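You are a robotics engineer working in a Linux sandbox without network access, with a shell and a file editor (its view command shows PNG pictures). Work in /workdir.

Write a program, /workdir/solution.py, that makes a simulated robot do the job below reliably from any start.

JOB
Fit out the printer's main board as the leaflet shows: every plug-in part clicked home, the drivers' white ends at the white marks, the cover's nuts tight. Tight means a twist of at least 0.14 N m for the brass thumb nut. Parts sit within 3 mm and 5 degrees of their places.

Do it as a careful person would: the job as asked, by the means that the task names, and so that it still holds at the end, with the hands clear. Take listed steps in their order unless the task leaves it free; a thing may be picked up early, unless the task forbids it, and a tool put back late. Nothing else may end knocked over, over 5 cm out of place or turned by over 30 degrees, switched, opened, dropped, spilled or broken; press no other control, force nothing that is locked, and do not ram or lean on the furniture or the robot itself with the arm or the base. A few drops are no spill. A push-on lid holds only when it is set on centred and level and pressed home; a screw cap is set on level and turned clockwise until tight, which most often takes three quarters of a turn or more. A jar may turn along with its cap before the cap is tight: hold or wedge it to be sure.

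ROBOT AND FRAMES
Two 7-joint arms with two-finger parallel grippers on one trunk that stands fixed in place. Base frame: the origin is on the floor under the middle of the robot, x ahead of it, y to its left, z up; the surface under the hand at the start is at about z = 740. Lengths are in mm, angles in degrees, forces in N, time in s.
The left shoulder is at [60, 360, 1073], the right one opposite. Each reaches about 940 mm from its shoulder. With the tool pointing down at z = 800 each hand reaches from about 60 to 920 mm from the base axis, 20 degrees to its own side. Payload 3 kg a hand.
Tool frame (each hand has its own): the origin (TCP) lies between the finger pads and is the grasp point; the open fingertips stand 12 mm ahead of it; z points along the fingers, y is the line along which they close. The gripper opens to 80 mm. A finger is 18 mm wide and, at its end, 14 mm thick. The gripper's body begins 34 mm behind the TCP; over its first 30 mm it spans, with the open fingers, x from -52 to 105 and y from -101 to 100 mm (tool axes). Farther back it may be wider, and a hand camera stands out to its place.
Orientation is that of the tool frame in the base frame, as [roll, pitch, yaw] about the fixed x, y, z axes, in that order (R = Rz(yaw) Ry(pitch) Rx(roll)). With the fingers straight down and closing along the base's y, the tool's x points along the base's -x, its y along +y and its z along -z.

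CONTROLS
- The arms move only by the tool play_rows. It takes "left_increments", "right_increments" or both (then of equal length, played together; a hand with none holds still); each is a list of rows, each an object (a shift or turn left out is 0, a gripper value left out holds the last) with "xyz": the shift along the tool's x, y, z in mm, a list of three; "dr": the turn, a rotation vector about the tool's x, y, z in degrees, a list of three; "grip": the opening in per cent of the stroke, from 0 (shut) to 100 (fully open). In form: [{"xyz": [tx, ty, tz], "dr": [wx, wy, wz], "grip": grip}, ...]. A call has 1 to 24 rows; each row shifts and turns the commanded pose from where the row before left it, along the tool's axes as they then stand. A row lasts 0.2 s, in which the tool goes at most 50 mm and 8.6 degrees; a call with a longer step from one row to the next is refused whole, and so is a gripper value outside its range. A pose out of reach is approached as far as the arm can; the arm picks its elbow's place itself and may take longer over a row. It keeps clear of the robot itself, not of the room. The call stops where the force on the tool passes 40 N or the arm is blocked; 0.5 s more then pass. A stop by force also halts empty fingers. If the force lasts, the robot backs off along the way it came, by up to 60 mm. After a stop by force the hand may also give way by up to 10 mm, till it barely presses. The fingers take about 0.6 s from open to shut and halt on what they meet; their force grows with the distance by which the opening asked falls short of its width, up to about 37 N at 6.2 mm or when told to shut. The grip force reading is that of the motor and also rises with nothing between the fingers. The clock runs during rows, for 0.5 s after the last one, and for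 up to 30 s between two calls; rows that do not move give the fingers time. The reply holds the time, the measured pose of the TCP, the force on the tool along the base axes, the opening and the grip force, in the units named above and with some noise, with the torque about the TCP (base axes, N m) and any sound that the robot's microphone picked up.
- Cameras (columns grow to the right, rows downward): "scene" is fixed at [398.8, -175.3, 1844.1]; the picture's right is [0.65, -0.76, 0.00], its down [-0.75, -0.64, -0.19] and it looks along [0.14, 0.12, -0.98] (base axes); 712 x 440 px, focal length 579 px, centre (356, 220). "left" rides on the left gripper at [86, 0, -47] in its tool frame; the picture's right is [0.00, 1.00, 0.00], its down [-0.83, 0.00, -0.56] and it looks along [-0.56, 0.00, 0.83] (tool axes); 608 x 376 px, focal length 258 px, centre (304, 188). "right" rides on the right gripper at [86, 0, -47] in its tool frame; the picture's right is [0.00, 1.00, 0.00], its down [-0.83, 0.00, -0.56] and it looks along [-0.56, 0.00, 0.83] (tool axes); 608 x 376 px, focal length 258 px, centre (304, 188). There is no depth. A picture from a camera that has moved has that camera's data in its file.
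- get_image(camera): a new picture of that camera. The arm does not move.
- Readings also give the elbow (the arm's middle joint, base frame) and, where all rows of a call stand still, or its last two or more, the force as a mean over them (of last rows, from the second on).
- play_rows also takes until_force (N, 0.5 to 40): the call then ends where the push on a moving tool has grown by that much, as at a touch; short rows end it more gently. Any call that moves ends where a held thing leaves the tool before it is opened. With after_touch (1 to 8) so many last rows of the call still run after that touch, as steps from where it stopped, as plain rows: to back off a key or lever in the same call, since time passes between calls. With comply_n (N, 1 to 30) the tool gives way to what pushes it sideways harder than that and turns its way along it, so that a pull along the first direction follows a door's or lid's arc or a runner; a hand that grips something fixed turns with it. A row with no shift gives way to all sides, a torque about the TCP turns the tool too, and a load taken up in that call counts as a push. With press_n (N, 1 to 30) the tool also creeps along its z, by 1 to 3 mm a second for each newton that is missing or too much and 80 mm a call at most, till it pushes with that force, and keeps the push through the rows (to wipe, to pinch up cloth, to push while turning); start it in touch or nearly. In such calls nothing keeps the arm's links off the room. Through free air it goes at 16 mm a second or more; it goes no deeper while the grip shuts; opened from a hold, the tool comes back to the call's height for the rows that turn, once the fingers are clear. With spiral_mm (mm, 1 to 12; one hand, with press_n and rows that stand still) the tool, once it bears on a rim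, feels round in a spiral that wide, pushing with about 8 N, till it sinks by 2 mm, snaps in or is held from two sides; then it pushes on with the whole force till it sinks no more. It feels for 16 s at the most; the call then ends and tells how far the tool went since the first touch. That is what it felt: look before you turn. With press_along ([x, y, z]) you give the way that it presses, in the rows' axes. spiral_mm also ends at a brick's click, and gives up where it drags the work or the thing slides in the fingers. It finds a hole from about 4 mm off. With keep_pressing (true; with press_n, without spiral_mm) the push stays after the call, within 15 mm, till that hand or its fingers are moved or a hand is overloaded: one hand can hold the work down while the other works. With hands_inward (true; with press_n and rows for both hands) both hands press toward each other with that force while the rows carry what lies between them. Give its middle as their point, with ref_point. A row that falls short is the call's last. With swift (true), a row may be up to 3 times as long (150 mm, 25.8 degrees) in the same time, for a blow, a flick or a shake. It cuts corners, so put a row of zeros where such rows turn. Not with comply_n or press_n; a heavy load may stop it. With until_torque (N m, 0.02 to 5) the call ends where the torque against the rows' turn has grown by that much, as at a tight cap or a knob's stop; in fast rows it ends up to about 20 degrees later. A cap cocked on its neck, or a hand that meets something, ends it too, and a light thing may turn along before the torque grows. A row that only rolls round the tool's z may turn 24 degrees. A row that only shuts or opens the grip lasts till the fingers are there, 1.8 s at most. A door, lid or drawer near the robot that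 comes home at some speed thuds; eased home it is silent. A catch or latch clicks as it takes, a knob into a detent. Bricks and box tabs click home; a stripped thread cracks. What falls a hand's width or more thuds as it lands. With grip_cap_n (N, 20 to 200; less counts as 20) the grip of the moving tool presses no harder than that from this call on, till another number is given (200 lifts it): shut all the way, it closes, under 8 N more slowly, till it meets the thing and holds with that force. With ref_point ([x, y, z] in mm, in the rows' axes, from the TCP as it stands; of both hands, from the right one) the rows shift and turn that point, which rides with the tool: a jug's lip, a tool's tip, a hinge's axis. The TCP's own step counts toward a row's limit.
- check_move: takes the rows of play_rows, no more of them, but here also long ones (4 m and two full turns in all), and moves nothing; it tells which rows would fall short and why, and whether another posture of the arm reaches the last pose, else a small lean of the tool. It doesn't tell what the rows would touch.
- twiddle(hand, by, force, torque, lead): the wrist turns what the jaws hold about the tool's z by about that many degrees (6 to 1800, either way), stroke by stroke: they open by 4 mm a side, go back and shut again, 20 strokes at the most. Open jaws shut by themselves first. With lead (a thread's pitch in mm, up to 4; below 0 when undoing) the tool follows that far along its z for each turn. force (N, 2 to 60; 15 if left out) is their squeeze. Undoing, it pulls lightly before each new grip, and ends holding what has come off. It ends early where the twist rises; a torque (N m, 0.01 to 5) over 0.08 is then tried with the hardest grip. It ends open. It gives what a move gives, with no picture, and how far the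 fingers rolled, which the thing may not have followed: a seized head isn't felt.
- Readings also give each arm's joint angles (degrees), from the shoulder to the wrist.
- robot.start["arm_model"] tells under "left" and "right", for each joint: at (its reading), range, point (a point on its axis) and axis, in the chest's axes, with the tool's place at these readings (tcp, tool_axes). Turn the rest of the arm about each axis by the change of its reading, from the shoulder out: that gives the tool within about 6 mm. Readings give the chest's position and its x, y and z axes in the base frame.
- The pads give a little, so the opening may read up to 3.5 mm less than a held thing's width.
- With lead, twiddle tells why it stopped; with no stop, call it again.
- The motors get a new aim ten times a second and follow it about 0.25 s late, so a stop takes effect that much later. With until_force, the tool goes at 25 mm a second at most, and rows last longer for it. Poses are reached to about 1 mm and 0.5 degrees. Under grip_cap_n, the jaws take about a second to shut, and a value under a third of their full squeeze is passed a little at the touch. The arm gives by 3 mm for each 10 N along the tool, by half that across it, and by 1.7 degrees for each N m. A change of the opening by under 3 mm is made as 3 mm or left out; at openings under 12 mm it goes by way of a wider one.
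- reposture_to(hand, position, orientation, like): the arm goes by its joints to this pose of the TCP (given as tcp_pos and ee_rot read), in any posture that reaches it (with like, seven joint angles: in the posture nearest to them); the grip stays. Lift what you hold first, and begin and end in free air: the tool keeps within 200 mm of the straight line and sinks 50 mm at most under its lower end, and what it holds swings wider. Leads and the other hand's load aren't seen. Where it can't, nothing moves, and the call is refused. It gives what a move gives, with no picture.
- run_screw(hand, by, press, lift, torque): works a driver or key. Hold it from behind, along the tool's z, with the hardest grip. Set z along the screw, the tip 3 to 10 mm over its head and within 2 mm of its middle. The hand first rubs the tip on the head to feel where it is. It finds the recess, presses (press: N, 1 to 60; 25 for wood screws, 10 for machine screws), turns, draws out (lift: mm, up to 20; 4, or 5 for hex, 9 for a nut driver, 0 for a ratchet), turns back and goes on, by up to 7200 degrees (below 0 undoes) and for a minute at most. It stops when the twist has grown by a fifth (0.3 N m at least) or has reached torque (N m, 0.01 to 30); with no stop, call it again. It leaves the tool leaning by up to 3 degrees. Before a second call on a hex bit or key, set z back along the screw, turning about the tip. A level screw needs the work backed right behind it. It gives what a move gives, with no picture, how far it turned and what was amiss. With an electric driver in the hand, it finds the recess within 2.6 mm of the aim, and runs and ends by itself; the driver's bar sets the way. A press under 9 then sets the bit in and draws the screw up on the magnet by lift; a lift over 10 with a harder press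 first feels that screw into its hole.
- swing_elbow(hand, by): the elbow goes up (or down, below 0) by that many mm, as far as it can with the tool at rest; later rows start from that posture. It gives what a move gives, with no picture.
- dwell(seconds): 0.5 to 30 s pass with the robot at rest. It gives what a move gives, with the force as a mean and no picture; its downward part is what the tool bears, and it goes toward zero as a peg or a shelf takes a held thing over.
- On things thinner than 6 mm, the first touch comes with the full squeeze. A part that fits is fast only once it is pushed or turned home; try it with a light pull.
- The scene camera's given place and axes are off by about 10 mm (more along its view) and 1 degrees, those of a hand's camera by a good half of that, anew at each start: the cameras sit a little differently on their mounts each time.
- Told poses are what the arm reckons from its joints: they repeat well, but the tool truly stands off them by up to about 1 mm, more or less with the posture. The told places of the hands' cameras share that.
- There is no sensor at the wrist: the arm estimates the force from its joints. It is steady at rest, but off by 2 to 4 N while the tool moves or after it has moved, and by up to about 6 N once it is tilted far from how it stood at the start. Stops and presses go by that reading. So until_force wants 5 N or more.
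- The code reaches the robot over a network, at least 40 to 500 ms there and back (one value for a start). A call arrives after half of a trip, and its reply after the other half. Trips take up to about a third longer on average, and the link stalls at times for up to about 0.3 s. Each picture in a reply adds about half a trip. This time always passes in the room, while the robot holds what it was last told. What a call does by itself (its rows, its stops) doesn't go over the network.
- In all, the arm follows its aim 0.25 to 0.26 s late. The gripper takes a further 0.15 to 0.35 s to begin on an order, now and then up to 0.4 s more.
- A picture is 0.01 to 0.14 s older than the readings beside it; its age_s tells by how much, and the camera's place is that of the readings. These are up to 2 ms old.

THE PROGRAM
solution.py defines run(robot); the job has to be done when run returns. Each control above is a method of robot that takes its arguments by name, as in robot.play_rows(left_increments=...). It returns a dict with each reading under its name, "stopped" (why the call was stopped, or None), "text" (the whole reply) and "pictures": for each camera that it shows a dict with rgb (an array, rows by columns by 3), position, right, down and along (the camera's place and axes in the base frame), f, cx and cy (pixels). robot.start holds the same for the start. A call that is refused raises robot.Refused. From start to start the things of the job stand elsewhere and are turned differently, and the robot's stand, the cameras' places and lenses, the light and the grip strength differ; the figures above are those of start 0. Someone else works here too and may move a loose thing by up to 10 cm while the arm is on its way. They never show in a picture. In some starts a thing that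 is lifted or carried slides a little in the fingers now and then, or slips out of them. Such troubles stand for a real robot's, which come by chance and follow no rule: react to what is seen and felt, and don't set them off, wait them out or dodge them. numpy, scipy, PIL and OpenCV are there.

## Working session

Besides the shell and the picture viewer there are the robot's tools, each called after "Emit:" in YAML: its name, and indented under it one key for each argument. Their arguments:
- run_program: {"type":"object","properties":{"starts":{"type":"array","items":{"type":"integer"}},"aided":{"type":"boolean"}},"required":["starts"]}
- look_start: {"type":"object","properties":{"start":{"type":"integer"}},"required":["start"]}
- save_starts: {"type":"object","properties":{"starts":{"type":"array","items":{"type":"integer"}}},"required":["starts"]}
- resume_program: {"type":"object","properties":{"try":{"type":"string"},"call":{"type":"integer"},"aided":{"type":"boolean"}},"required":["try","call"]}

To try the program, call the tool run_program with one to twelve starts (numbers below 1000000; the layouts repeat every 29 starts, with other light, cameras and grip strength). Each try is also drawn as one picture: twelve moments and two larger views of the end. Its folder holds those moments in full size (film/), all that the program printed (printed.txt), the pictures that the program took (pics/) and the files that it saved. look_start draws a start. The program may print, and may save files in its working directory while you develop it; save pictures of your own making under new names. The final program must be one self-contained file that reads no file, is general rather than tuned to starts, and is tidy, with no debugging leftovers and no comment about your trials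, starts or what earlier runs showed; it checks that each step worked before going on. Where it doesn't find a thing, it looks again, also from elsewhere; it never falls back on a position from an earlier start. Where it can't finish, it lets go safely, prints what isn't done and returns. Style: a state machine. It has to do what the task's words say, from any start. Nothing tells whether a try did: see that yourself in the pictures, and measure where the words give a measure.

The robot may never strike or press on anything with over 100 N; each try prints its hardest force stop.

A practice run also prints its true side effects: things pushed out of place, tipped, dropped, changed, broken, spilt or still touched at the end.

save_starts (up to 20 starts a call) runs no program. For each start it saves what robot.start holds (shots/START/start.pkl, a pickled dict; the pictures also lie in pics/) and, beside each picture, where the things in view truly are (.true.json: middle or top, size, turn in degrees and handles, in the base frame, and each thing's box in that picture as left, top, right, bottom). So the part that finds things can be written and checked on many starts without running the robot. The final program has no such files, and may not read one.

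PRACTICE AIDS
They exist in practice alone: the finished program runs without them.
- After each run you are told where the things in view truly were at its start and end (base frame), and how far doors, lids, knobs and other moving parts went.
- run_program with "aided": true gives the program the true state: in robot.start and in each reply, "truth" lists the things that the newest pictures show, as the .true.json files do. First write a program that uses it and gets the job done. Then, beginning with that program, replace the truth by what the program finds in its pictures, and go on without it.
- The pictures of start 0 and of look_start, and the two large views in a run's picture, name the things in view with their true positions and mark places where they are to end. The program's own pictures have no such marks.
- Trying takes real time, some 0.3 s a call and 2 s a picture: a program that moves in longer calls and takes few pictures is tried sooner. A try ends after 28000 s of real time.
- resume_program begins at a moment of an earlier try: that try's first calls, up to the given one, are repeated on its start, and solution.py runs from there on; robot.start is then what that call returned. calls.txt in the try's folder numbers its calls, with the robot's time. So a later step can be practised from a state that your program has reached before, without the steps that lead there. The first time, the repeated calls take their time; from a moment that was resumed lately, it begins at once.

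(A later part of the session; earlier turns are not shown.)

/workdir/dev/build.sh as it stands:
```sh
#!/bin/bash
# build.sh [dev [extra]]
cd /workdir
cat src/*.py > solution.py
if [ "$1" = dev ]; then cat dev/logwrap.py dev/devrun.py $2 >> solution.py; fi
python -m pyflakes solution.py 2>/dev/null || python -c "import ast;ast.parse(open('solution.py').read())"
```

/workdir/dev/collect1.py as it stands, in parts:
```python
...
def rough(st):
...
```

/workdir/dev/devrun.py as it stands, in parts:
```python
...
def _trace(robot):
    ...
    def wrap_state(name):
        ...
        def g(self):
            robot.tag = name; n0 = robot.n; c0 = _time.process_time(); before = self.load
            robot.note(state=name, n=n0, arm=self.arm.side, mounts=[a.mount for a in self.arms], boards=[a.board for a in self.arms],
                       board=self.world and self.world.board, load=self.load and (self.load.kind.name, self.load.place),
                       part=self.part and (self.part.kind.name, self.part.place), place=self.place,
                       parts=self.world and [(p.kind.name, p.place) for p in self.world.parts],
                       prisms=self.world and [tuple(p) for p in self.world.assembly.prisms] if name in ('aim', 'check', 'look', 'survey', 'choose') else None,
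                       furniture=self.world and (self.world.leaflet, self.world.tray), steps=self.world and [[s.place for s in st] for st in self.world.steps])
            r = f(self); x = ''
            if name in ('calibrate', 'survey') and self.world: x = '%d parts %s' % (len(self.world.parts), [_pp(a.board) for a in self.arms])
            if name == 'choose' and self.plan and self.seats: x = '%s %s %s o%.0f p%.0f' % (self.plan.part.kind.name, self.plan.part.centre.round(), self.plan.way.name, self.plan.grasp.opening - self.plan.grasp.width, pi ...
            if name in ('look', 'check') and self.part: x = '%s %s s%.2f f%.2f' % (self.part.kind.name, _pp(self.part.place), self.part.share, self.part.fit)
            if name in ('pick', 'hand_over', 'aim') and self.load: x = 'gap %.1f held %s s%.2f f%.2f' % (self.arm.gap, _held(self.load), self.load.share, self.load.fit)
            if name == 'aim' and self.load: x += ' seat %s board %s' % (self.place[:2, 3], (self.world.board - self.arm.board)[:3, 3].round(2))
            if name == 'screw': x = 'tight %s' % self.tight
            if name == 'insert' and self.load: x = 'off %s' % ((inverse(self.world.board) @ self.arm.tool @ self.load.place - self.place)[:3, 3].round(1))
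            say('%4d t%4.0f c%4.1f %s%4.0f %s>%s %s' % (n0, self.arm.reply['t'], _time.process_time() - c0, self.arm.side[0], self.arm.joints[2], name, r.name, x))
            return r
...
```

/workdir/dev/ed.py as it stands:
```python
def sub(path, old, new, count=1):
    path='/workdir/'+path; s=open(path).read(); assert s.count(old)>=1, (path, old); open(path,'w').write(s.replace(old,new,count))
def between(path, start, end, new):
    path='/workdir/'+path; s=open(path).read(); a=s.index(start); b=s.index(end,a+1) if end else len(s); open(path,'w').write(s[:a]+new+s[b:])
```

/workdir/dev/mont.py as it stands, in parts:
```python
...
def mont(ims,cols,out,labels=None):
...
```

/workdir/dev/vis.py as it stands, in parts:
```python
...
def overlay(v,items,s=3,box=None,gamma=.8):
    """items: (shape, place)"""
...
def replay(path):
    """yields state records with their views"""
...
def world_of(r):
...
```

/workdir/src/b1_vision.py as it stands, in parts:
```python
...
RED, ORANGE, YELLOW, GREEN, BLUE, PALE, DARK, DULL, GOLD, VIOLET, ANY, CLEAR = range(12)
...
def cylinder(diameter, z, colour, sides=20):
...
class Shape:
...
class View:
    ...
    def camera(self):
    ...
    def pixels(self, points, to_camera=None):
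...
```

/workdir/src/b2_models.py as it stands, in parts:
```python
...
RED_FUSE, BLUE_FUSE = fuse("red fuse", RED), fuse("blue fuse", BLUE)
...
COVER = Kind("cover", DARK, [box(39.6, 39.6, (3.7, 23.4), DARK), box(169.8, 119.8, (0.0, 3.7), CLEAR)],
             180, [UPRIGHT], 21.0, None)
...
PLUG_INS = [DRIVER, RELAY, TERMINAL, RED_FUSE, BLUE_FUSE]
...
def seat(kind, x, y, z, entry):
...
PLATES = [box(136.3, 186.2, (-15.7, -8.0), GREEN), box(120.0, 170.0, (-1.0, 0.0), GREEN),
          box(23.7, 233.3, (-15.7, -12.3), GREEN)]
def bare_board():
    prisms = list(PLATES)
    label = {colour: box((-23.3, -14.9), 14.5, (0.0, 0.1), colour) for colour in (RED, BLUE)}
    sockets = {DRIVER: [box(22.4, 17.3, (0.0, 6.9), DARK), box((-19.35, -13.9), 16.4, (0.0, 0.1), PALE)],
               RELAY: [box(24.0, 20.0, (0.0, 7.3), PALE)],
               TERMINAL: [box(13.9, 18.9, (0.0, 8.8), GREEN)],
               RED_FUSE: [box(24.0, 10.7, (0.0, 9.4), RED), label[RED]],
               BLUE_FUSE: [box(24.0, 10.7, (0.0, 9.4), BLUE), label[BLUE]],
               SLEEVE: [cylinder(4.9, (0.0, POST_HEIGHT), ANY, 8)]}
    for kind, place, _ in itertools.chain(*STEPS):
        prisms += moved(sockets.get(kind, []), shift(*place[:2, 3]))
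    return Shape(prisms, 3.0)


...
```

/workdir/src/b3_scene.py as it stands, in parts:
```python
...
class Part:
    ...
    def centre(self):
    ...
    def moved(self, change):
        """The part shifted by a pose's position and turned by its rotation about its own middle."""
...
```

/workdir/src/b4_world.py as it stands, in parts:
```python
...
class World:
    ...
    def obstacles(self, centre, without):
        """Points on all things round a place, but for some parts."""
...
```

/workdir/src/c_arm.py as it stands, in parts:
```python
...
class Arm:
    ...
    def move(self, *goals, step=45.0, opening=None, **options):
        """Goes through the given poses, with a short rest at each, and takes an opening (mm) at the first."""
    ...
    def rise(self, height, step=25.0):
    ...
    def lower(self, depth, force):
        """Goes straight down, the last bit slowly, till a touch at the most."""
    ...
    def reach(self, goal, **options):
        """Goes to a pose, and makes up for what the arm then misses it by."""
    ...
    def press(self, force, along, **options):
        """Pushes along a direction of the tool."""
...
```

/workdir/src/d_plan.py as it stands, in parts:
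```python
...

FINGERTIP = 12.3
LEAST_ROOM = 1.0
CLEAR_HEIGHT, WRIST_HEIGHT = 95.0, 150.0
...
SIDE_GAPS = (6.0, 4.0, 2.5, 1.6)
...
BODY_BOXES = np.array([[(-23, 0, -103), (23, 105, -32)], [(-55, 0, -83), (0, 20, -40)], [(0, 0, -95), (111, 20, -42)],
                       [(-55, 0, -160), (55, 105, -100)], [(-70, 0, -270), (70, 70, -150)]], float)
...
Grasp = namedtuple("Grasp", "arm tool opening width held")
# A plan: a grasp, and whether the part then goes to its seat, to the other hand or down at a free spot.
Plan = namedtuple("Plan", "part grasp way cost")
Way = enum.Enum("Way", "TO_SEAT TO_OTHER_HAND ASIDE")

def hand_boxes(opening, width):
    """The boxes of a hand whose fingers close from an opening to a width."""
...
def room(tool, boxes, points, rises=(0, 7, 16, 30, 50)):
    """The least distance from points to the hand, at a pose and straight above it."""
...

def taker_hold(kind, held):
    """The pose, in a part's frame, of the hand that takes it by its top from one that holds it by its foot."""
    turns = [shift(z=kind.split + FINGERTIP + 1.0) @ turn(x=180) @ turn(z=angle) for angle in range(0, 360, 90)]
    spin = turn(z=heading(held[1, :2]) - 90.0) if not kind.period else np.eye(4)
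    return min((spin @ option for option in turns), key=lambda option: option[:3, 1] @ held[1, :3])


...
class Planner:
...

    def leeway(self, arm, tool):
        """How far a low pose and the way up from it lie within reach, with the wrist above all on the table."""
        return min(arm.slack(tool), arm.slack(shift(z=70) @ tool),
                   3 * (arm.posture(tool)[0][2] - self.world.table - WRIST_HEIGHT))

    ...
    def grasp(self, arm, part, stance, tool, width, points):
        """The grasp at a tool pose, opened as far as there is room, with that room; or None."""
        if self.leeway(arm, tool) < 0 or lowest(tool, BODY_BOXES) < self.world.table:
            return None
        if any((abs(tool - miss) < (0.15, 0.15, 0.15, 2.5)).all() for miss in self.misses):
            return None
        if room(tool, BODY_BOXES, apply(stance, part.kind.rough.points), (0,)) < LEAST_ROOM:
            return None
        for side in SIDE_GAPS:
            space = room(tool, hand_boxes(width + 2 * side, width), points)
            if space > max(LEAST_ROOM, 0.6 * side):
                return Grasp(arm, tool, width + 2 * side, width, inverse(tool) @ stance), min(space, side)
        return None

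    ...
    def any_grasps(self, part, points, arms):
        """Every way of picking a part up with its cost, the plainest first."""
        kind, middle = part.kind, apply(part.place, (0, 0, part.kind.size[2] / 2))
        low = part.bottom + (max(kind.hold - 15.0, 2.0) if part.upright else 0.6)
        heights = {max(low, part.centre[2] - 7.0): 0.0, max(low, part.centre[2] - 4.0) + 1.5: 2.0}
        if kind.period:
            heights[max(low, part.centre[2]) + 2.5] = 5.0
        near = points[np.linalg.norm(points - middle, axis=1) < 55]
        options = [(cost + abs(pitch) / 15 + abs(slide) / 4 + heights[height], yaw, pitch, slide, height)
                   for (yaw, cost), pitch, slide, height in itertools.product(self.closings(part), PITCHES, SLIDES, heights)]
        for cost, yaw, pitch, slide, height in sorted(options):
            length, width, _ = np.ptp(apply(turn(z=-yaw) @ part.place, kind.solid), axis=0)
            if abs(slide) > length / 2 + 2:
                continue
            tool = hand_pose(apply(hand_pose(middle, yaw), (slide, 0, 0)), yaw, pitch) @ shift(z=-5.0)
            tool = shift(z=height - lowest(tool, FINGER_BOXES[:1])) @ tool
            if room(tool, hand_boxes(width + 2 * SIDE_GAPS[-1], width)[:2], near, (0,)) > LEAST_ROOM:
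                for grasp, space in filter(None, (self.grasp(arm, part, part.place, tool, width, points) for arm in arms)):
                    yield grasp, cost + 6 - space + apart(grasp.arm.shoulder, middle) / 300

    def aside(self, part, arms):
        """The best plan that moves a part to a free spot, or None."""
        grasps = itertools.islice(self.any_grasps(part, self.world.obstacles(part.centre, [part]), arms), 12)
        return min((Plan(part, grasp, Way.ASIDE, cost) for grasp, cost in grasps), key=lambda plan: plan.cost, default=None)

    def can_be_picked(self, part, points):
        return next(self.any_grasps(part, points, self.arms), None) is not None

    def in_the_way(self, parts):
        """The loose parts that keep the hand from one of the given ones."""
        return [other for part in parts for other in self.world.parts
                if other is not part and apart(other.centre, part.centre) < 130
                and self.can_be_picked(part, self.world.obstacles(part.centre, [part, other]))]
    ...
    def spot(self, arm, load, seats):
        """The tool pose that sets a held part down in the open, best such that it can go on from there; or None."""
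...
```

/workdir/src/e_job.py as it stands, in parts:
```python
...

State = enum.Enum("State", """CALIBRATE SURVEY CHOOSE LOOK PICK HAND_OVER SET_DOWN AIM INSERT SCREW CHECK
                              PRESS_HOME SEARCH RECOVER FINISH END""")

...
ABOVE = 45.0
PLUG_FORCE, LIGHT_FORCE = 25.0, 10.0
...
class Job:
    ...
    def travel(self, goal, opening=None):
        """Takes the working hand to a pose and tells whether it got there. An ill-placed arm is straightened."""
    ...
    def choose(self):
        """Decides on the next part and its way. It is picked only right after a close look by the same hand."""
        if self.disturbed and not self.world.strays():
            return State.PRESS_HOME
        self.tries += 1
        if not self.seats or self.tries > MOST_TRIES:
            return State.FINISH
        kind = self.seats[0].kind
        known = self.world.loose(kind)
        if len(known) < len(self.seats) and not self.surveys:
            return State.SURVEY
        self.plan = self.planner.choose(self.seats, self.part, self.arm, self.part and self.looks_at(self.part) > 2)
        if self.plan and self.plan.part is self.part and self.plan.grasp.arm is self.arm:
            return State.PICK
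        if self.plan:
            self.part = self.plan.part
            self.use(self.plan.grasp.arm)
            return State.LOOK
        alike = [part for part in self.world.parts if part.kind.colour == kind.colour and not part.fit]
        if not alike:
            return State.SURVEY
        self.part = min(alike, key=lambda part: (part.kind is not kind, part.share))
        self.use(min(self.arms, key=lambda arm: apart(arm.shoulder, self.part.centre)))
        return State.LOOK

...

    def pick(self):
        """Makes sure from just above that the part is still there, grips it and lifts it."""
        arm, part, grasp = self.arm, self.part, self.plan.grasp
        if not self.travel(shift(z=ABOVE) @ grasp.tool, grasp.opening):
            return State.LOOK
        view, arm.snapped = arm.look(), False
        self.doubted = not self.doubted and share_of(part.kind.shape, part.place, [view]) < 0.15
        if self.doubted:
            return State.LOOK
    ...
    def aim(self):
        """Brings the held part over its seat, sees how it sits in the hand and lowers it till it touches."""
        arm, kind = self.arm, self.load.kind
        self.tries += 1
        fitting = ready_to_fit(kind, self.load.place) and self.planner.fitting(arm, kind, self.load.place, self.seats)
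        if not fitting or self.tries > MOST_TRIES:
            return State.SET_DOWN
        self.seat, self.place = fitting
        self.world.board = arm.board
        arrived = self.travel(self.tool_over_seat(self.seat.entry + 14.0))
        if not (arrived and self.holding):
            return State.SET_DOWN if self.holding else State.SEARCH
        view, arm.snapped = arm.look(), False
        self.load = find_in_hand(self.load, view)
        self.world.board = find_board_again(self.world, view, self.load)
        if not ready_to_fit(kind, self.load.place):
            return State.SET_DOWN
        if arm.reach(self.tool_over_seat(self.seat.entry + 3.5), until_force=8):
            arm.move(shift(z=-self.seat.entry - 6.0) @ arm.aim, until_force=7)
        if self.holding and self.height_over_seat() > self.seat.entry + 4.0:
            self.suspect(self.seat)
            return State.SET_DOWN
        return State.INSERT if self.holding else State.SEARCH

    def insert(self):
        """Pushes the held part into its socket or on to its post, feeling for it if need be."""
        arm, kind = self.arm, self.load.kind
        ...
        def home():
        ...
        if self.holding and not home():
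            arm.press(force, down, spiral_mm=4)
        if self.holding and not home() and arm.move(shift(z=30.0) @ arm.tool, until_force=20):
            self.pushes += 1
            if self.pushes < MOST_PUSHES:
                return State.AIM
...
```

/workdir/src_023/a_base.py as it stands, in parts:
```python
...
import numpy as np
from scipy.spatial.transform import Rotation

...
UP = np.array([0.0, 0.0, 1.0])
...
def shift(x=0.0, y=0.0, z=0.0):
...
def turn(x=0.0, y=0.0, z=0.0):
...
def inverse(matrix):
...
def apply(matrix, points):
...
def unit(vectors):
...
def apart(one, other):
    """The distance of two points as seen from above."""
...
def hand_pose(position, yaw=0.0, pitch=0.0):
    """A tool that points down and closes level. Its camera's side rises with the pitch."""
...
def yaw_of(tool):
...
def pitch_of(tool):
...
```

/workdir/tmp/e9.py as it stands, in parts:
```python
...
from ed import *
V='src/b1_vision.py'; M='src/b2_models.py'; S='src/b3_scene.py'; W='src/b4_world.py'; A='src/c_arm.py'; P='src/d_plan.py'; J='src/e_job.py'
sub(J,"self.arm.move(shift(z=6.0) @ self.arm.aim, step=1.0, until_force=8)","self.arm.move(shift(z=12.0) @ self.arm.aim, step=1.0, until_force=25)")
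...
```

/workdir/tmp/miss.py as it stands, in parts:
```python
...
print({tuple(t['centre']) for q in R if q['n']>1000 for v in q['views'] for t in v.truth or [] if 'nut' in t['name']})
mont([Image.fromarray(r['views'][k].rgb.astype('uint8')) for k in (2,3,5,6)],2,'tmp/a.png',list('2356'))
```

```bash
cd /workdir && python - <<'E'
import sys; sys.path.insert(0,'dev')
from ed import *
sub('src/a_base.py','from scipy.spatial.transform import Rotation','from scipy.spatial import KDTree\nfrom scipy.spatial.transform import Rotation')
sub('src/d_plan.py','''FINGERTIP = 12.3
''','''FINGERTIP, PAD_END = 12.3, 10.4
DRAG_LENGTH = 28.0
''')
sub('src/d_plan.py','''# A plan: a grasp, and whether the part then goes to its seat, to the other hand or down at a free spot.
Plan = namedtuple("Plan", "part grasp way cost")
Way = enum.Enum("Way", "TO_SEAT TO_OTHER_HAND ASIDE")''','''# A stroke: the tool's pose with the shut fingers on top of a part, and the shift that draws the part along.
Stroke = namedtuple("Stroke", "arm tool pull")
# A plan: a grasp that takes a part to its seat, to the other hand or to a free spot; or a stroke that drags it.
Plan = namedtuple("Plan", "part grasp way cost")
Way = enum.Enum("Way", "TO_SEAT TO_OTHER_HAND ASIDE DRAGGED")''')
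sub('src/d_plan.py','''def taker_hold(kind, held):''','''def pinched_area(kind, held, width):
    """The area of a pad that meets a part, or zero if the pads would pass over much of its width."""
    points = apply(held, kind.shape.points)
    points = points[(abs(points[:, 0]) < 9.0) & (points[:, 2] < PAD_END)]
    if len(points) < 3 or np.ptp(points[:, 1]) < 0.6 * width:
        return 0.0
    return cv2.contourArea(cv2.convexHull(points[:, ::2].astype(np.float32)))


def taker_hold(kind, held):''')
sub('src/d_plan.py','''        if any((abs(tool - miss) < (0.15, 0.15, 0.15, 2.5)).all() for miss in self.misses):
            return None
        if room(tool, BODY_BOXES, apply(stance, part.kind.rough.points), (0,)) < LEAST_ROOM:''','''        if self.has_missed(tool) or room(tool, BODY_BOXES, apply(stance, part.kind.rough.points), (0,)) < LEAST_ROOM:''')
sub('src/d_plan.py','''    def leeway(self, arm, tool):''','''    def has_missed(self, tool):
        return any((abs(tool - miss) < (0.15, 0.15, 0.15, 2.5)).all() for miss in self.misses)

    def leeway(self, arm, tool):''')
sub('src/d_plan.py','''            if room(tool, hand_boxes(width + 2 * SIDE_GAPS[-1], width)[:2], near, (0,)) > LEAST_ROOM:
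                for grasp, space in filter(None, (self.grasp(arm, part, part.place, tool, width, points) for arm in arms)):
                    yield grasp, cost + 6 - space + apart(grasp.arm.shoulder, middle) / 300
''','''            if room(tool, hand_boxes(width + 2 * SIDE_GAPS[-1], width)[:2], near, (0,)) < LEAST_ROOM:
                continue
            area = pinched_area(kind, inverse(tool) @ part.place, width)
            for arm in arms if area > 8.0 else ():
                grasp, space = self.grasp(arm, part, part.place, tool, width, points) or (None, 0)
                if grasp:
                    yield grasp, cost + 6 - space + 30 / area + apart(arm.shoulder, middle) / 300

    def strokes(self, part, arms):
        """The strokes that draw a part away from what it lies against, the one that frees it most first."""
        points = self.world.obstacles(part.centre, [part])
        solid = apply(part.place, part.kind.rough.points)
        walls = KDTree(points[points[:, 2] > part.bottom + 1.0])
        pulls = []
        for angle in range(0, 360, 15):
            pull = DRAG_LENGTH * turn(z=angle)[:3, 0]
            gaps = [min(walls.query(solid + share * pull)[0].min(), 20.0) for share in np.linspace(0, 1, 9)]
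            if min(gaps[1:]) > 1.8 and gaps[-1] > gaps[0] + 3.0:
                pulls.append((gaps[-1] + gaps[2], angle, pull))
        offsets = sorted(itertools.product((0, -4, 4, -7, 7), (0, -5, 5, -9, 9, -12, 12)), key=np.linalg.norm)
        for _, angle, pull in sorted(pulls, key=lambda option: -option[0]):
            for offset, yaw in itertools.product(offsets, range(0, 360, 45)):
                tool = hand_pose((*part.centre[:2], solid[:, 2].max() + FINGERTIP), angle + yaw) @ shift(*offset)
                way = [shift(*share * pull) @ tool for share in (0.0, 0.3, 0.6, 1.0)]
                if not self.has_missed(tool) and all(room(stop, hand_boxes(0, 0), points) > LEAST_ROOM for stop in way):
                    yield from (Stroke(arm, tool, pull) for arm in arms if min(self.leeway(arm, stop) for stop in way[::3]) > 0)
''')
between('src/d_plan.py','    def aside(self, part, arms):','    def can_be_picked','''    def aside(self, part, arms):
        """The best plan that moves a part into the open, or None. It is dragged where grasps are poor or have failed."""
        grasps = itertools.islice(self.any_grasps(part, self.world.obstacles(part.centre, [part]), arms), 12)
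        plan = min((Plan(part, grasp, Way.ASIDE, cost) for grasp, cost in grasps), key=lambda plan: plan.cost, default=None)
        misses = sum(apart(miss[:3, 3], part.centre) < 25 for miss in self.misses)
        if part.kind is not COVER and (not plan or plan.cost > POOR_GRASP or misses % 3 == 2):
            stroke = next(self.strokes(part, arms), None)
            if stroke:
                return Plan(part, stroke, Way.DRAGGED, POOR_GRASP + apart(stroke.arm.shoulder, part.centre) / 300)
        return plan

''')
sub('src/d_plan.py','DRAG_LENGTH = 28.0\n','DRAG_LENGTH, POOR_GRASP = 28.0, 16.0\n')
sub('src/e_job.py','LOOK PICK HAND_OVER SET_DOWN AIM INSERT SCREW CHECK\n                              PRESS_HOME','LOOK DRAG PICK HAND_OVER SET_DOWN AIM INSERT SCREW\n                              CHECK PRESS_HOME')
sub('src/e_job.py','''self.plan.grasp.arm is self.arm:
            return State.PICK''','''self.plan.grasp.arm is self.arm:
            return State.DRAG if self.plan.way is Way.DRAGGED else State.PICK''')
sub('src/e_job.py','''    def pick(self):''','''    def drag(self):
        """Sets the shut fingertips on a part and draws it into the open."""
        arm, touch, pull = self.plan.grasp
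        if self.travel(shift(z=ABOVE) @ touch, 0.0) and arm.reach(shift(z=6.0) @ touch):
            arm.lower(8.0, 6)
            arm.press(LIGHT_FORCE, UP)
            arm.move(shift(*pull) @ arm.aim, step=2.0, press_n=LIGHT_FORCE)
        arm.rise(ABOVE)
        self.planner.misses.append(touch)
        self.part = self.part.moved(shift(*pull / 2))
        return State.LOOK

    def pick(self):''')
sub('src/e_job.py','arm.move(shift(z=-self.seat.entry - 6.0) @ arm.aim, until_force=7)','arm.move(shift(z=-self.seat.entry - 6.0) @ arm.aim, step=3.0, until_force=7)')
sub('src/e_job.py','''            arm.press(force, down, spiral_mm=4)
''','''            arm.press(force, down, spiral_mm=4)
        if self.holding and kind in PLUG_INS and home() and arm.reply["stopped"]:
            arm.press(LIGHT_FORCE, down)
''')
sub('dev/devrun.py',"if name == 'choose' and self.plan and self.seats: x =","if name == 'choose' and self.plan and self.seats and self.plan.way is Way.DRAGGED: x = '%s %s DRAG %s' % (self.plan.part.kind.name, self.plan.part.centre.round(), self.plan.grasp.pull.round())\n            elif name == 'choose' and self.plan and self.seats: x =")
sub('dev/devrun.py',"pitch_of(self.plan.grasp.tool))","pitch_of(self.plan.grasp.tool)) + ' c%.0f' % self.plan.cost")
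E
cat tmp/p1.py; cat dev/vis.py
```

```text
import sys; sys.path.insert(0,'/workdir/dev')
from vis import *
R=replay('runs/026_start17'); r=[r for r in R if r['n']==572 and r['state']=='choose'][0]
w=world_of(r); P=Planner(w,r['arms']); part=[p for p in w.parts if p.kind is SLEEVE][0]; print(part.centre,part.bottom,w.board[:3,3])
t=time.process_time()
for g,c in itertools.islice(P.any_grasps(part,w.obstacles(part.centre,[part]),r['arms']),12): print(g.arm.side,g.tool[:3,3].round(1),round(yaw_of(g.tool)),round(pitch_of(g.tool)),round(g.opening,1),round(g.width,1),round(c,1))
print(time.process_time()-t)
import sys,time; sys.path.insert(0,'/workdir/dev')
from logs import *
exec(''.join(open('/workdir/src/'+f).read() for f in sorted(__import__('os').listdir('/workdir/src')) if f.endswith('.py')))
def views_of(path,want=lambda s:True):
    log=load(path); arms={s:Arm(Fake(log[0]['reply']),s,dict(log[0]['reply'])) for s in('left','right')}; out=[]
    for s in shots(log):
        if s['cam']=='scene' or not want(s): continue
        a=arms[s['cam']]; a.reply=s['read']; v=View(a,s['pic']); v.tag=s['tag']; v.truth=s['truth']; v.n=s['n']; out.append(v)
    return arms,out,log
PAL=np.array([[255,0,0],[255,130,0],[255,255,0],[0,200,0],[0,60,255],[255,255,255],[90,0,90]],float)
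def classes(v):
    c=v.colours; im=np.clip(c@PAL+(1-c.sum(-1,keepdims=True).clip(0,1))*60,0,255)*(0.4+.6*v.clear[...,None]); return im.astype('uint8')
def overlay(v,items,s=3,box=None,gamma=.8):
    """items: (shape, place)"""
    if box is None:
        px=np.concatenate([v.pixels(apply(p,sh.corners)) for sh,p in items]); lo=px.min(0)-8; hi=px.max(0)+8; box=[int(lo[0]),int(lo[1]),int(hi[0]),int(hi[1])]
    im=Image.fromarray((255*(v.rgb/255)**gamma).astype('uint8')).crop(box).resize(((box[2]-box[0])*s,(box[3]-box[1])*s),Image.BICUBIC); d=ImageDraw.Draw(im)
    for sh,p in items:
        pts,_=sh.edges_from(apply(inverse(p),v.camera[:3,3]))
        for u,w in (v.pixels(apply(p,pts))+.5-box[:2])*s: d.ellipse([u-1,w-1,u+.5,w+.5],fill=(255,0,255))
    return im
NAMES={'motor driver':DRIVER,'terminal block':TERMINAL,'yellow relay':RELAY,'red fuse':RED_FUSE,'blue fuse':BLUE_FUSE,'brass thumb nut':NUT,'spacer sleeve':SLEEVE,'fan cover':COVER}
def bbox_centre(p):
    c=p.kind.shape.corners; return apply(p.place,(c.min(0)+c.max(0))/2)
def tilt(p): return np.degrees(np.arccos(np.clip(p.place[2,2],-1,1)))
def yaw_true(p):
    return heading(p.place[:3,0]) if tilt(p)<45 else heading(p.place[:3,2])
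KINDS={st[0].kind.name:st[0].kind for st in STEPS}
def replay(path):
    """yields state records with their views"""
    log=load(path); arms={s:Arm(Fake(log[0]['reply']),s,dict(log[0]['reply'])) for s in('left','right')}; out=[]; last=log[0]['reply']
    for e in log[1:]:
        if e['call']=='note': 
            if 'state' in e: out.append(dict(e,views=[],calls=[],before=last))
        elif e['call']=='get_image':
            a=arms[e['args']['camera']]; a.reply=last; v=View(a,e['reply']['pictures'][a.side]); v.n=e['n']; v.truth=e['reply'].get('truth'); v.read=last; out[-1]['views'].append(v)
        else: last=e['reply']; out[-1]['calls'].append(e)
    for a,m,b in zip(arms.values(),out[-1]['mounts'],out[-1]['boards']): a.mount,a.board=m,b
    for r in out:
        r['A']=arms[r['arm']]; r['arms']=list(arms.values())
        for k in('load','part'):
            if r[k]: r[k]=Part(KINDS[r[k][0]],r[k][1])
    return out
def world_of(r):
    w=World.__new__(World); w.board=r['board']; w.leaflet,w.tray=r['furniture']; w.parts=[Part(KINDS[n],p) for n,p in r['parts']]
    w.assembly=Shape([Prism(*p) for p in r['prisms']],3.0) if r['prisms'] else BOARD
    w.steps=[[s for s in st if any(np.allclose(s.place,p) for p in left)] for st,left in zip(STEPS,r['steps'] or [[s.place for s in st] for st in STEPS])]
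    return w
```

```bash
cd /workdir && export OMP_NUM_THREADS=1 OPENBLAS_NUM_THREADS=1 && cat > tmp/p2.py <<'E'
import sys; sys.path.insert(0,'/workdir/dev')
from vis import *
R=replay('runs/031_start23')
vs=[v for r in R if r['state'] in('look','pick') and 270<r['n']<450 for v in r['views']]
B=R[-1]['arms'][0].board; c=apply(B,(0,105,-11))
S=Shape([cylinder(9.5,(-12.3,-9.8),ANY,16)],1.0)
vs=sorted(vs,key=lambda v: unit(v.camera[:3,3]-c)[2])[:4]
ims=[]
for v in vs:
    px=v.pixels(c).astype(int); print(unit(v.camera[:3,3]-c)); ims.append(overlay(v,[(S,B@shift(y=105))],8,[px[0]-20,px[1]-15,px[0]+20,px[1]+15]))
mont(ims,4,'tmp/a.png',['']*4)
for n in (276,287,325,412):
    r=[r for r in R if r['n']>n and r['state']=='choose'][0]
    w=world_of(r); P=Planner(w,r['arms']); part=[p for p in w.parts if p.kind is RED_FUSE][0]; print(part.centre,part.bottom,w.board[:3,3])
    t=time.process_time()
    for g,c in itertools.islice(P.any_grasps(part,w.obstacles(part.centre,[part]),r['arms']),4): print(g.arm.side,g.tool[:3,3].round(1),round(yaw_of(g.tool)),round(pitch_of(g.tool)),round(g.opening,1),round(g.width,1),round(c,1))
    print(time.process_time()-t)
    s=next(P.strokes(part,r['arms']),None); print(s and (s.arm.side,s.tool[:3,3].round(1),yaw_of(s.tool),s.pull.round()),time.process_time()-t)
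E
python tmp/p2.py
```

```text
[-0.07  0.87  0.48]
[-0.17  0.81  0.57]
[-0.17  0.8   0.58]
[-0.17  0.71  0.68]
[609.6   92.12 743.23] 738.4723110597581 [629.13 -19.47 754.47]
left [610.9 105.9 754.2] 85 27 22.6 19.4 13.0
left [610.9 105.9 754.2] -95 -27 22.6 19.4 13.0
left [610.9 106.8 754.4] 85 40 24.4 19.4 14.2
left [610.5 101.9 755.9] 85 27 22.6 19.4 14.1
0.40609300800000003
('left', array([608.6, 101.9, 760.3]), np.float64(30.0), array([-27.,   7.,   0.])) 1.2001153799999997
[605.45  92.25 741.87] 739.5710504393985 [629.13 -19.47 754.47]
right [602.9 106.4 752.5] 105 0 30.8 22.8 17.1
left [602.9 106.4 752.5] -75 0 30.8 22.8 16.7
1.368968836
('right', array([614.1,  94.6, 756.5]), np.float64(105.0), array([-24.,  14.,   0.])) 3.120150684
[603.61  85.93 740.65] 738.3497173585091 [629.13 -19.47 754.47]
1.2200234750000005
('left', array([597.6,  96.3, 755.2]), np.float64(-150.0), array([-14.,  24.,   0.])) 4.354672993
[603.37  85.08 740.58] 738.2793374331874 [629.13 -19.47 754.47]
1.144346216999999
('left', array([597.4,  95.5, 755.2]), np.float64(-150.0), array([-14.,  24.,   0.])) 3.7082003399999994
```

View /workdir/tmp/a.png

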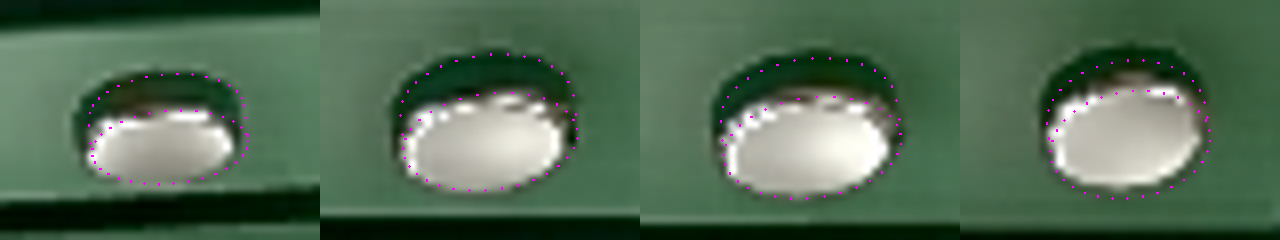

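```bash
cd /workdir && python - <<'E'
import sys; sys.path.insert(0,'dev')
from ed import *
sub('src/b2_models.py','''    prisms = list(PLATES)
''','''    prisms = list(PLATES)
    for y in (-105, 105):
        prisms += moved([cylinder(9.2, (-12.3, -9.8), ANY, 8)], shift(y=y))
''')
E
grep -n "choose>" runs/031_start23/trace.txt | sed -n '14,26p' | cut -c1-120; python dev/mkresume.py 031_start23 337 until="red fuse"
```

```text
56: 190 t 352 c 0.0 r  19 choose>PICK driver [465. -20. 754.] TO_SEAT o12 p0
64: 210 t 387 c 0.0 r  20 choose>LOOK relay [ 460. -151.  755.] TO_SEAT o12 p-0
66: 214 t 394 c 0.0 r  12 choose>PICK relay [ 461. -151.  755.] TO_SEAT o12 p0
74: 232 t 430 c 0.1 l  -3 choose>LOOK blue fuse [630. 219. 741.] TO_OTHER_HAND o12 p-0
76: 239 t 434 c 0.0 l   6 choose>PICK blue fuse [630. 219. 741.] TO_OTHER_HAND o12 p-0
87: 273 t 501 c 0.5 l  -1 choose>LOOK red fuse [609.  93. 744.] ASIDE o3 p14
89: 280 t 506 c 0.5 l  12 choose>PICK red fuse [610.  92. 743.] ASIDE o8 p-0
92: 291 t 524 c 0.6 l  24 choose>PICK red fuse [605.  92. 742.] ASIDE o8 p27
95: 303 t 547 c 0.6 l   0 choose>PICK red fuse [606.  93. 741.] ASIDE o5 p-27
98: 316 t 570 c 0.5 l  27 choose>PICK red fuse [606.  92. 741.] ASIDE o8 p40
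101: 329 t 595 c 0.8 l  14 choose>PICK red fuse [604.  86. 741.] ASIDE o3 p-14
104: 341 t 616 c 0.9 l  43 choose>PICK red fuse [603.  86. 741.] ASIDE o3 p14
107: 354 t 641 c 0.6 l   7 choose>PICK red fuse [603.  86. 742.] ASIDE o5 p-0Traceback (most recent call last):
  File "/workdir/dev/mkresume.py", line 15, in <module>
    f.write('\n_STATE = %r\n_UNTIL = %r\n'%(base64.b64encode(pickle.dumps((first,r))),opt.get('until')))
                                                                                 ^
NameError: name 'r' is not defined
```

Emit:
resume_program:
  try: "031_start23"
  call: 337
  aided: true

```text
start 23: the program crashed; ended at 611 s after 0 calls; force stops 0; side effects: none; picture: runs/032_start23/film.png
truly, at the start (base frame, mm): spacer sleeve middle [780.0, 46.0, 760.0], turned 136.0 degrees; spacer sleeve middle [598.0, 267.0, 760.0], turned 168.0 degrees; spacer sleeve middle [744.0, -32.0, 760.0], turned -8.0 degrees; spacer sleeve middle [742.0, 71.0, 760.0], turned 70.0 degrees; fan cover middle [656.0, -283.0, 752.0], turned -96.0 degrees; motor driver middle [518.0, 360.0, 751.0], turned -137.0 degrees; motor driver middle [573.0, 315.0, 751.0], turned -49.0 degrees; motor driver middle [440.0, 210.0, 751.0], turned 94.0 degrees; motor driver middle [488.0, 112.0, 751.0], turned 51.0 degrees; motor driver middle [467.0, 72.0, 751.0], turned 30.0 degrees; terminal block middle [467.0, -338.0, 751.0], turned 7.0 degrees; terminal block middle [784.0, -164.0, 751.0], turned -121.0 degrees; red fuse middle [611.0, 95.0, 745.0], turned -6.0 degrees; blue fuse middle [634.0, 221.0, 743.0], turned -149.0 degrees; yellow relay middle [461.0, -151.0, 753.0], turned -47.0 degrees; brass thumb nut middle [627.0, 318.0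, 748.0], turned 0.0 degrees
truly, at the end (base frame, mm): spacer sleeve middle [780.0, 46.0, 760.0], turned 136.0 degrees; spacer sleeve middle [598.0, 267.0, 760.0], turned 168.0 degrees; spacer sleeve middle [744.0, -32.0, 760.0], turned -8.0 degrees; spacer sleeve middle [742.0, 71.0, 760.0], turned 70.0 degrees; fan cover middle [656.0, -283.0, 752.0], turned -96.0 degrees; motor driver middle [650.0, -20.0, 767.0], turned -91.0 degrees; terminal block middle [784.0, -164.0, 751.0], turned -121.0 degrees; red fuse middle [607.0, 86.0, 743.0], turned -1.0 degrees; blue fuse middle [602.0, -42.0, 766.0], turned -90.0 degrees; brass thumb nut middle [627.0, 318.0, 748.0], turned 0.0 degrees; brass thumb nut middle [489.0, 187.0, 748.0], turned 155.0 degrees; brass thumb nut middle [564.0, 202.0, 748.0], turned 45.0 degrees; brass thumb nut middle [624.0, 137.0, 748.0], turned -102.0 degrees; clamp knob middle [605.0, -634.0, 843.0], turned -90.0 degrees; parts stand middle [730.0, 215.0, 749.0], turned -90.0 degrees; new pinion middle [590.0, -540.0, 753.0], turned -78.0 degrees
Traceback (most recent call last):
  File "solution.py", line 2127, in run
    first, r = _pickle.loads(base64.b64decode(_STATE))
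                                              ^^^^^^
NameError: name '_STATE' is not defined
```

```bash
cd /workdir && python dev/mkresume.py 031_start23 341 until="red fuse" && tail -c 100 solution.py
```

```text
xDLUc/8AAAAAAAAEcAAAAAAAAAAGVdlChHAAAAAAAAAABHAAAAAAAAAABHP/AAAAAAAABlZXV1hpQu'
_UNTIL = 'red fuse'
```

Emit:
resume_program:
  try: "031_start23"
  call: 341
  aided: true

```text
start 23: the program ran to its end; ended at 753 s after 65 calls; force stops 0; side effects: none; picture: runs/033_start23/film.png
truly, at the start (base frame, mm): spacer sleeve middle [780.0, 46.0, 760.0], turned 136.0 degrees; spacer sleeve middle [598.0, 267.0, 760.0], turned 168.0 degrees; spacer sleeve middle [744.0, -32.0, 760.0], turned -8.0 degrees; spacer sleeve middle [742.0, 71.0, 760.0], turned 70.0 degrees; fan cover middle [656.0, -283.0, 752.0], turned -96.0 degrees; motor driver middle [518.0, 360.0, 751.0], turned -137.0 degrees; motor driver middle [573.0, 315.0, 751.0], turned -49.0 degrees; motor driver middle [440.0, 210.0, 751.0], turned 94.0 degrees; motor driver middle [488.0, 112.0, 751.0], turned 51.0 degrees; motor driver middle [467.0, 72.0, 751.0], turned 30.0 degrees; terminal block middle [467.0, -338.0, 751.0], turned 7.0 degrees; terminal block middle [784.0, -164.0, 751.0], turned -121.0 degrees; red fuse middle [611.0, 95.0, 745.0], turned -6.0 degrees; blue fuse middle [634.0, 221.0, 743.0], turned -149.0 degrees; yellow relay middle [461.0, -151.0, 753.0], turned -47.0 degrees; brass thumb nut middle [627.0, 318.0, 748.0], turned 0.0 degrees
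truly, at the end (base frame, mm): spacer sleeve middle [780.0, 46.0, 760.0], turned 136.0 degrees; spacer sleeve middle [598.0, 267.0, 760.0], turned 168.0 degrees; spacer sleeve middle [744.0, -32.0, 760.0], turned -8.0 degrees; spacer sleeve middle [742.0, 71.0, 760.0], turned 70.0 degrees; fan cover middle [656.0, -283.0, 752.0], turned -96.0 degrees; motor driver middle [650.0, 36.0, 767.0], turned -90.0 degrees; motor driver middle [650.0, -20.0, 767.0], turned -91.0 degrees; motor driver middle [650.0, -76.0, 767.0], turned -90.0 degrees; motor driver middle [650.0, -48.0, 767.0], turned -90.0 degrees; motor driver middle [650.0, 8.0, 767.0], turned -90.0 degrees; terminal block middle [467.0, -338.0, 751.0], turned 7.0 degrees; terminal block middle [784.0, -164.0, 751.0], turned -121.0 degrees; red fuse middle [602.0, -23.0, 765.0], turned -90.0 degrees; blue fuse middle [602.0, -42.0, 766.0], turned -90.0 degrees; yellow relay middle [602.0, -70.0, 769.0], turned -90.0 degrees; brass thumb nut middle [627.0, 318.0, 748.0], turned 0.0 degrees
Not done: 2 x terminal block
Not done: 4 x sleeve
Not done: 1 x cover
Not done: 4 x nut
```

```bash
cd /workdir && cut -c1-170 runs/033_start23/trace.txt; python dev/calls.py 033_start23 4 20 | cut -c1-200
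```

```text
   0 t 616 c 4.0 l  43 choose>LOOK red fuse [603.  86. 741.] DRAG [-14.  24.   0.]
   0 t 627 c 2.0 l  22 look>CHOOSE red fuse [616.4  86.  741.7] y179 t90 s0.91 f0.89
   4 t 627 c 4.9 l  22 choose>DRAG red fuse [603.  86. 742.] DRAG [-14.  24.   0.]
   4 t 652 c 0.1 l  40 drag>LOOK 
  12 t 658 c 2.4 l  33 look>CHOOSE red fuse [602.8 108.8 740.6] y177 t90 s0.88 f0.65
  16 t 658 c 1.1 l  33 choose>PICK red fuse [589. 110. 741.] ASIDE o8 p-0 c8
  16 t 671 c 0.2 l  31 pick>SET_DOWN gap 18.6 held [-6.1 10.  11.2] p-19.8 s1.00 f0.00
  22 t 680 c 0.1 l  35 set_down>CHOOSE 
  26 t 688 c 0.1 r  -1 choose>LOOK red fuse [460. -25. 741.] TO_OTHER_HAND o12 p-0 c2
  29 t 694 c 2.1 r  19 look>CHOOSE red fuse [473.7 -27.5 741.1] y170 t90 s0.77 f0.83
  33 t 694 c 0.0 r  19 choose>PICK red fuse [461. -25. 741.] TO_OTHER_HAND o12 p-0 c2
  33 t 711 c 0.2 r  35 pick>HAND_OVER gap 18.1 held [ 3.   0.  11.2] p-90.0 s1.00 f0.00
         find_offered d [-0.5 -0.1 -0.1] rot [ 0.1 -0.  -0. ] s0.71 f0.98
         find_offered d [-0.  -0.7 -0.2] rot [ 0.2 -0.1  0. ] s0.70 f0.94
  42 t 739 c 0.3 l  13 hand_over>AIM gap 18.1 held [-0.1  0.  26.1] p-0.2 s1.00 f0.00
         61 play_rows {} [601.3, -21.9, 788.5] stopped in row 5 (left hand): the force on the tool changed by as much as was asked; the commanded pose now lies on the row
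  55 t 748 c 0.3 l  -8 aim>INSERT gap 18.1 held [-0.1  0.  26.5] p-0.2 s-0.48 f0.86 seat [-28.  -3.] board [ 0.1 -0.3  0. ]
         62 play_rows {'press_n': 25.0} [601.4, -22.8, 780.1] heard: snap
  61 t 750 c 0.0 l  -8 insert>CHECK off [ 0.1 -0.4 -0.3]
         find_fitted d [-0.  -0.2  0.6] s0.77 f0.44
  62 t 753 c 0.1 l  -8 check>CHOOSE 
4 pic left
-- choose
-- drag
5 l 23 [-18.1 -47.9  44.9] [0]  t 639.6 [598.7, 93.3, 802.2] [-179.9, 0.0, 30.1] F [-0.6, 0.0, -0.1] g 0.0  
6 l 3 [-0. -0. 39.]   t 640.8 [598.3, 93.2, 762.8] [-180.0, 0.0, 30.1] F [-1.2, 0.0, -0.4] g 0.0  
7 l 2 [ 0.5 -0.4  0.4]   t 641.8 [599.0, 94.0, 762.9] [-180.0, 0.0, 30.2] F [-1.3, -0.3, -0.1] g 0.0  
8 l 2 [-0.3 -0.1  0.5]   t 642.9 [598.9, 93.9, 762.9] [-180.0, 0.0, 30.2] F [-1.2, -0.4, -0.2] g 0.0  
9 l 7 [ 0. -0.  8.]  {'until_force': 6} t 644.9 [598.8, 93.8, 756.7] [179.9, 0.0, 30.2] F [-0.2, -2.0, 2.9] g 0.0  
10 l 6 [0 0 0]  {'press_n': 10.0} t 646.6 [599.2, 93.6, 756.6] [179.8, -0.1, 30.2] F [-2.9, -0.5, 9.9] g 0.0  
11 l 16 [  0.1 -28.   -0.1]  {'press_n': 10.0} t 650.5 [585.3, 116.9, 756.6] [179.7, -0.2, 30.1] F [1.2, -3.9, 9.9] g 0.0  
12 l 3 [  0.2   0.2 -45. ]   t 651.7 [584.9, 118.9, 796.2] [-179.8, 0.0, 30.1] F [-1.0, -0.9, -0.6] g 0.0  
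-- look
13 l 14 [-64.6  -7.3 -50.1] [80]  t 656.0 [543.4, 64.9, 847.0] [179.9, 0.3, 93.8] F [0.6, -1.9, -0.1] g 80.0  
14 pic left
15 l 6 [ -0. 110.   0.] [80]  t 658.0 [652.9, 72.9, 846.9] [-180.0, 0.2, 93.7] F [-0.3, -0.4, -1.0] g 80.0  
16 pic left
-- choose
-- pick
17 l 8 [ 45.4 -58.   50.1] [28]  t 664.6 [592.9, 115.6, 795.9] [-180.0, 0.2, 86.7] F [-1.2, -1.9, 0.1] g 27.2  
18 pic left
19 l 3 [-0.4  0.1 36.9]   t 666.1 [593.3, 114.7, 759.4] [180.0, 0.2, 87.2] F [-1.3, -2.1, -0.2] g 27.2  
20 l 7 [0. 0. 8.]  {'until_force': 10} t 668.1 [593.4, 115.0, 751.8] [179.9, 0.2, 87.2] F [-0.9, -1.7, 1.2] g 27.2  
```

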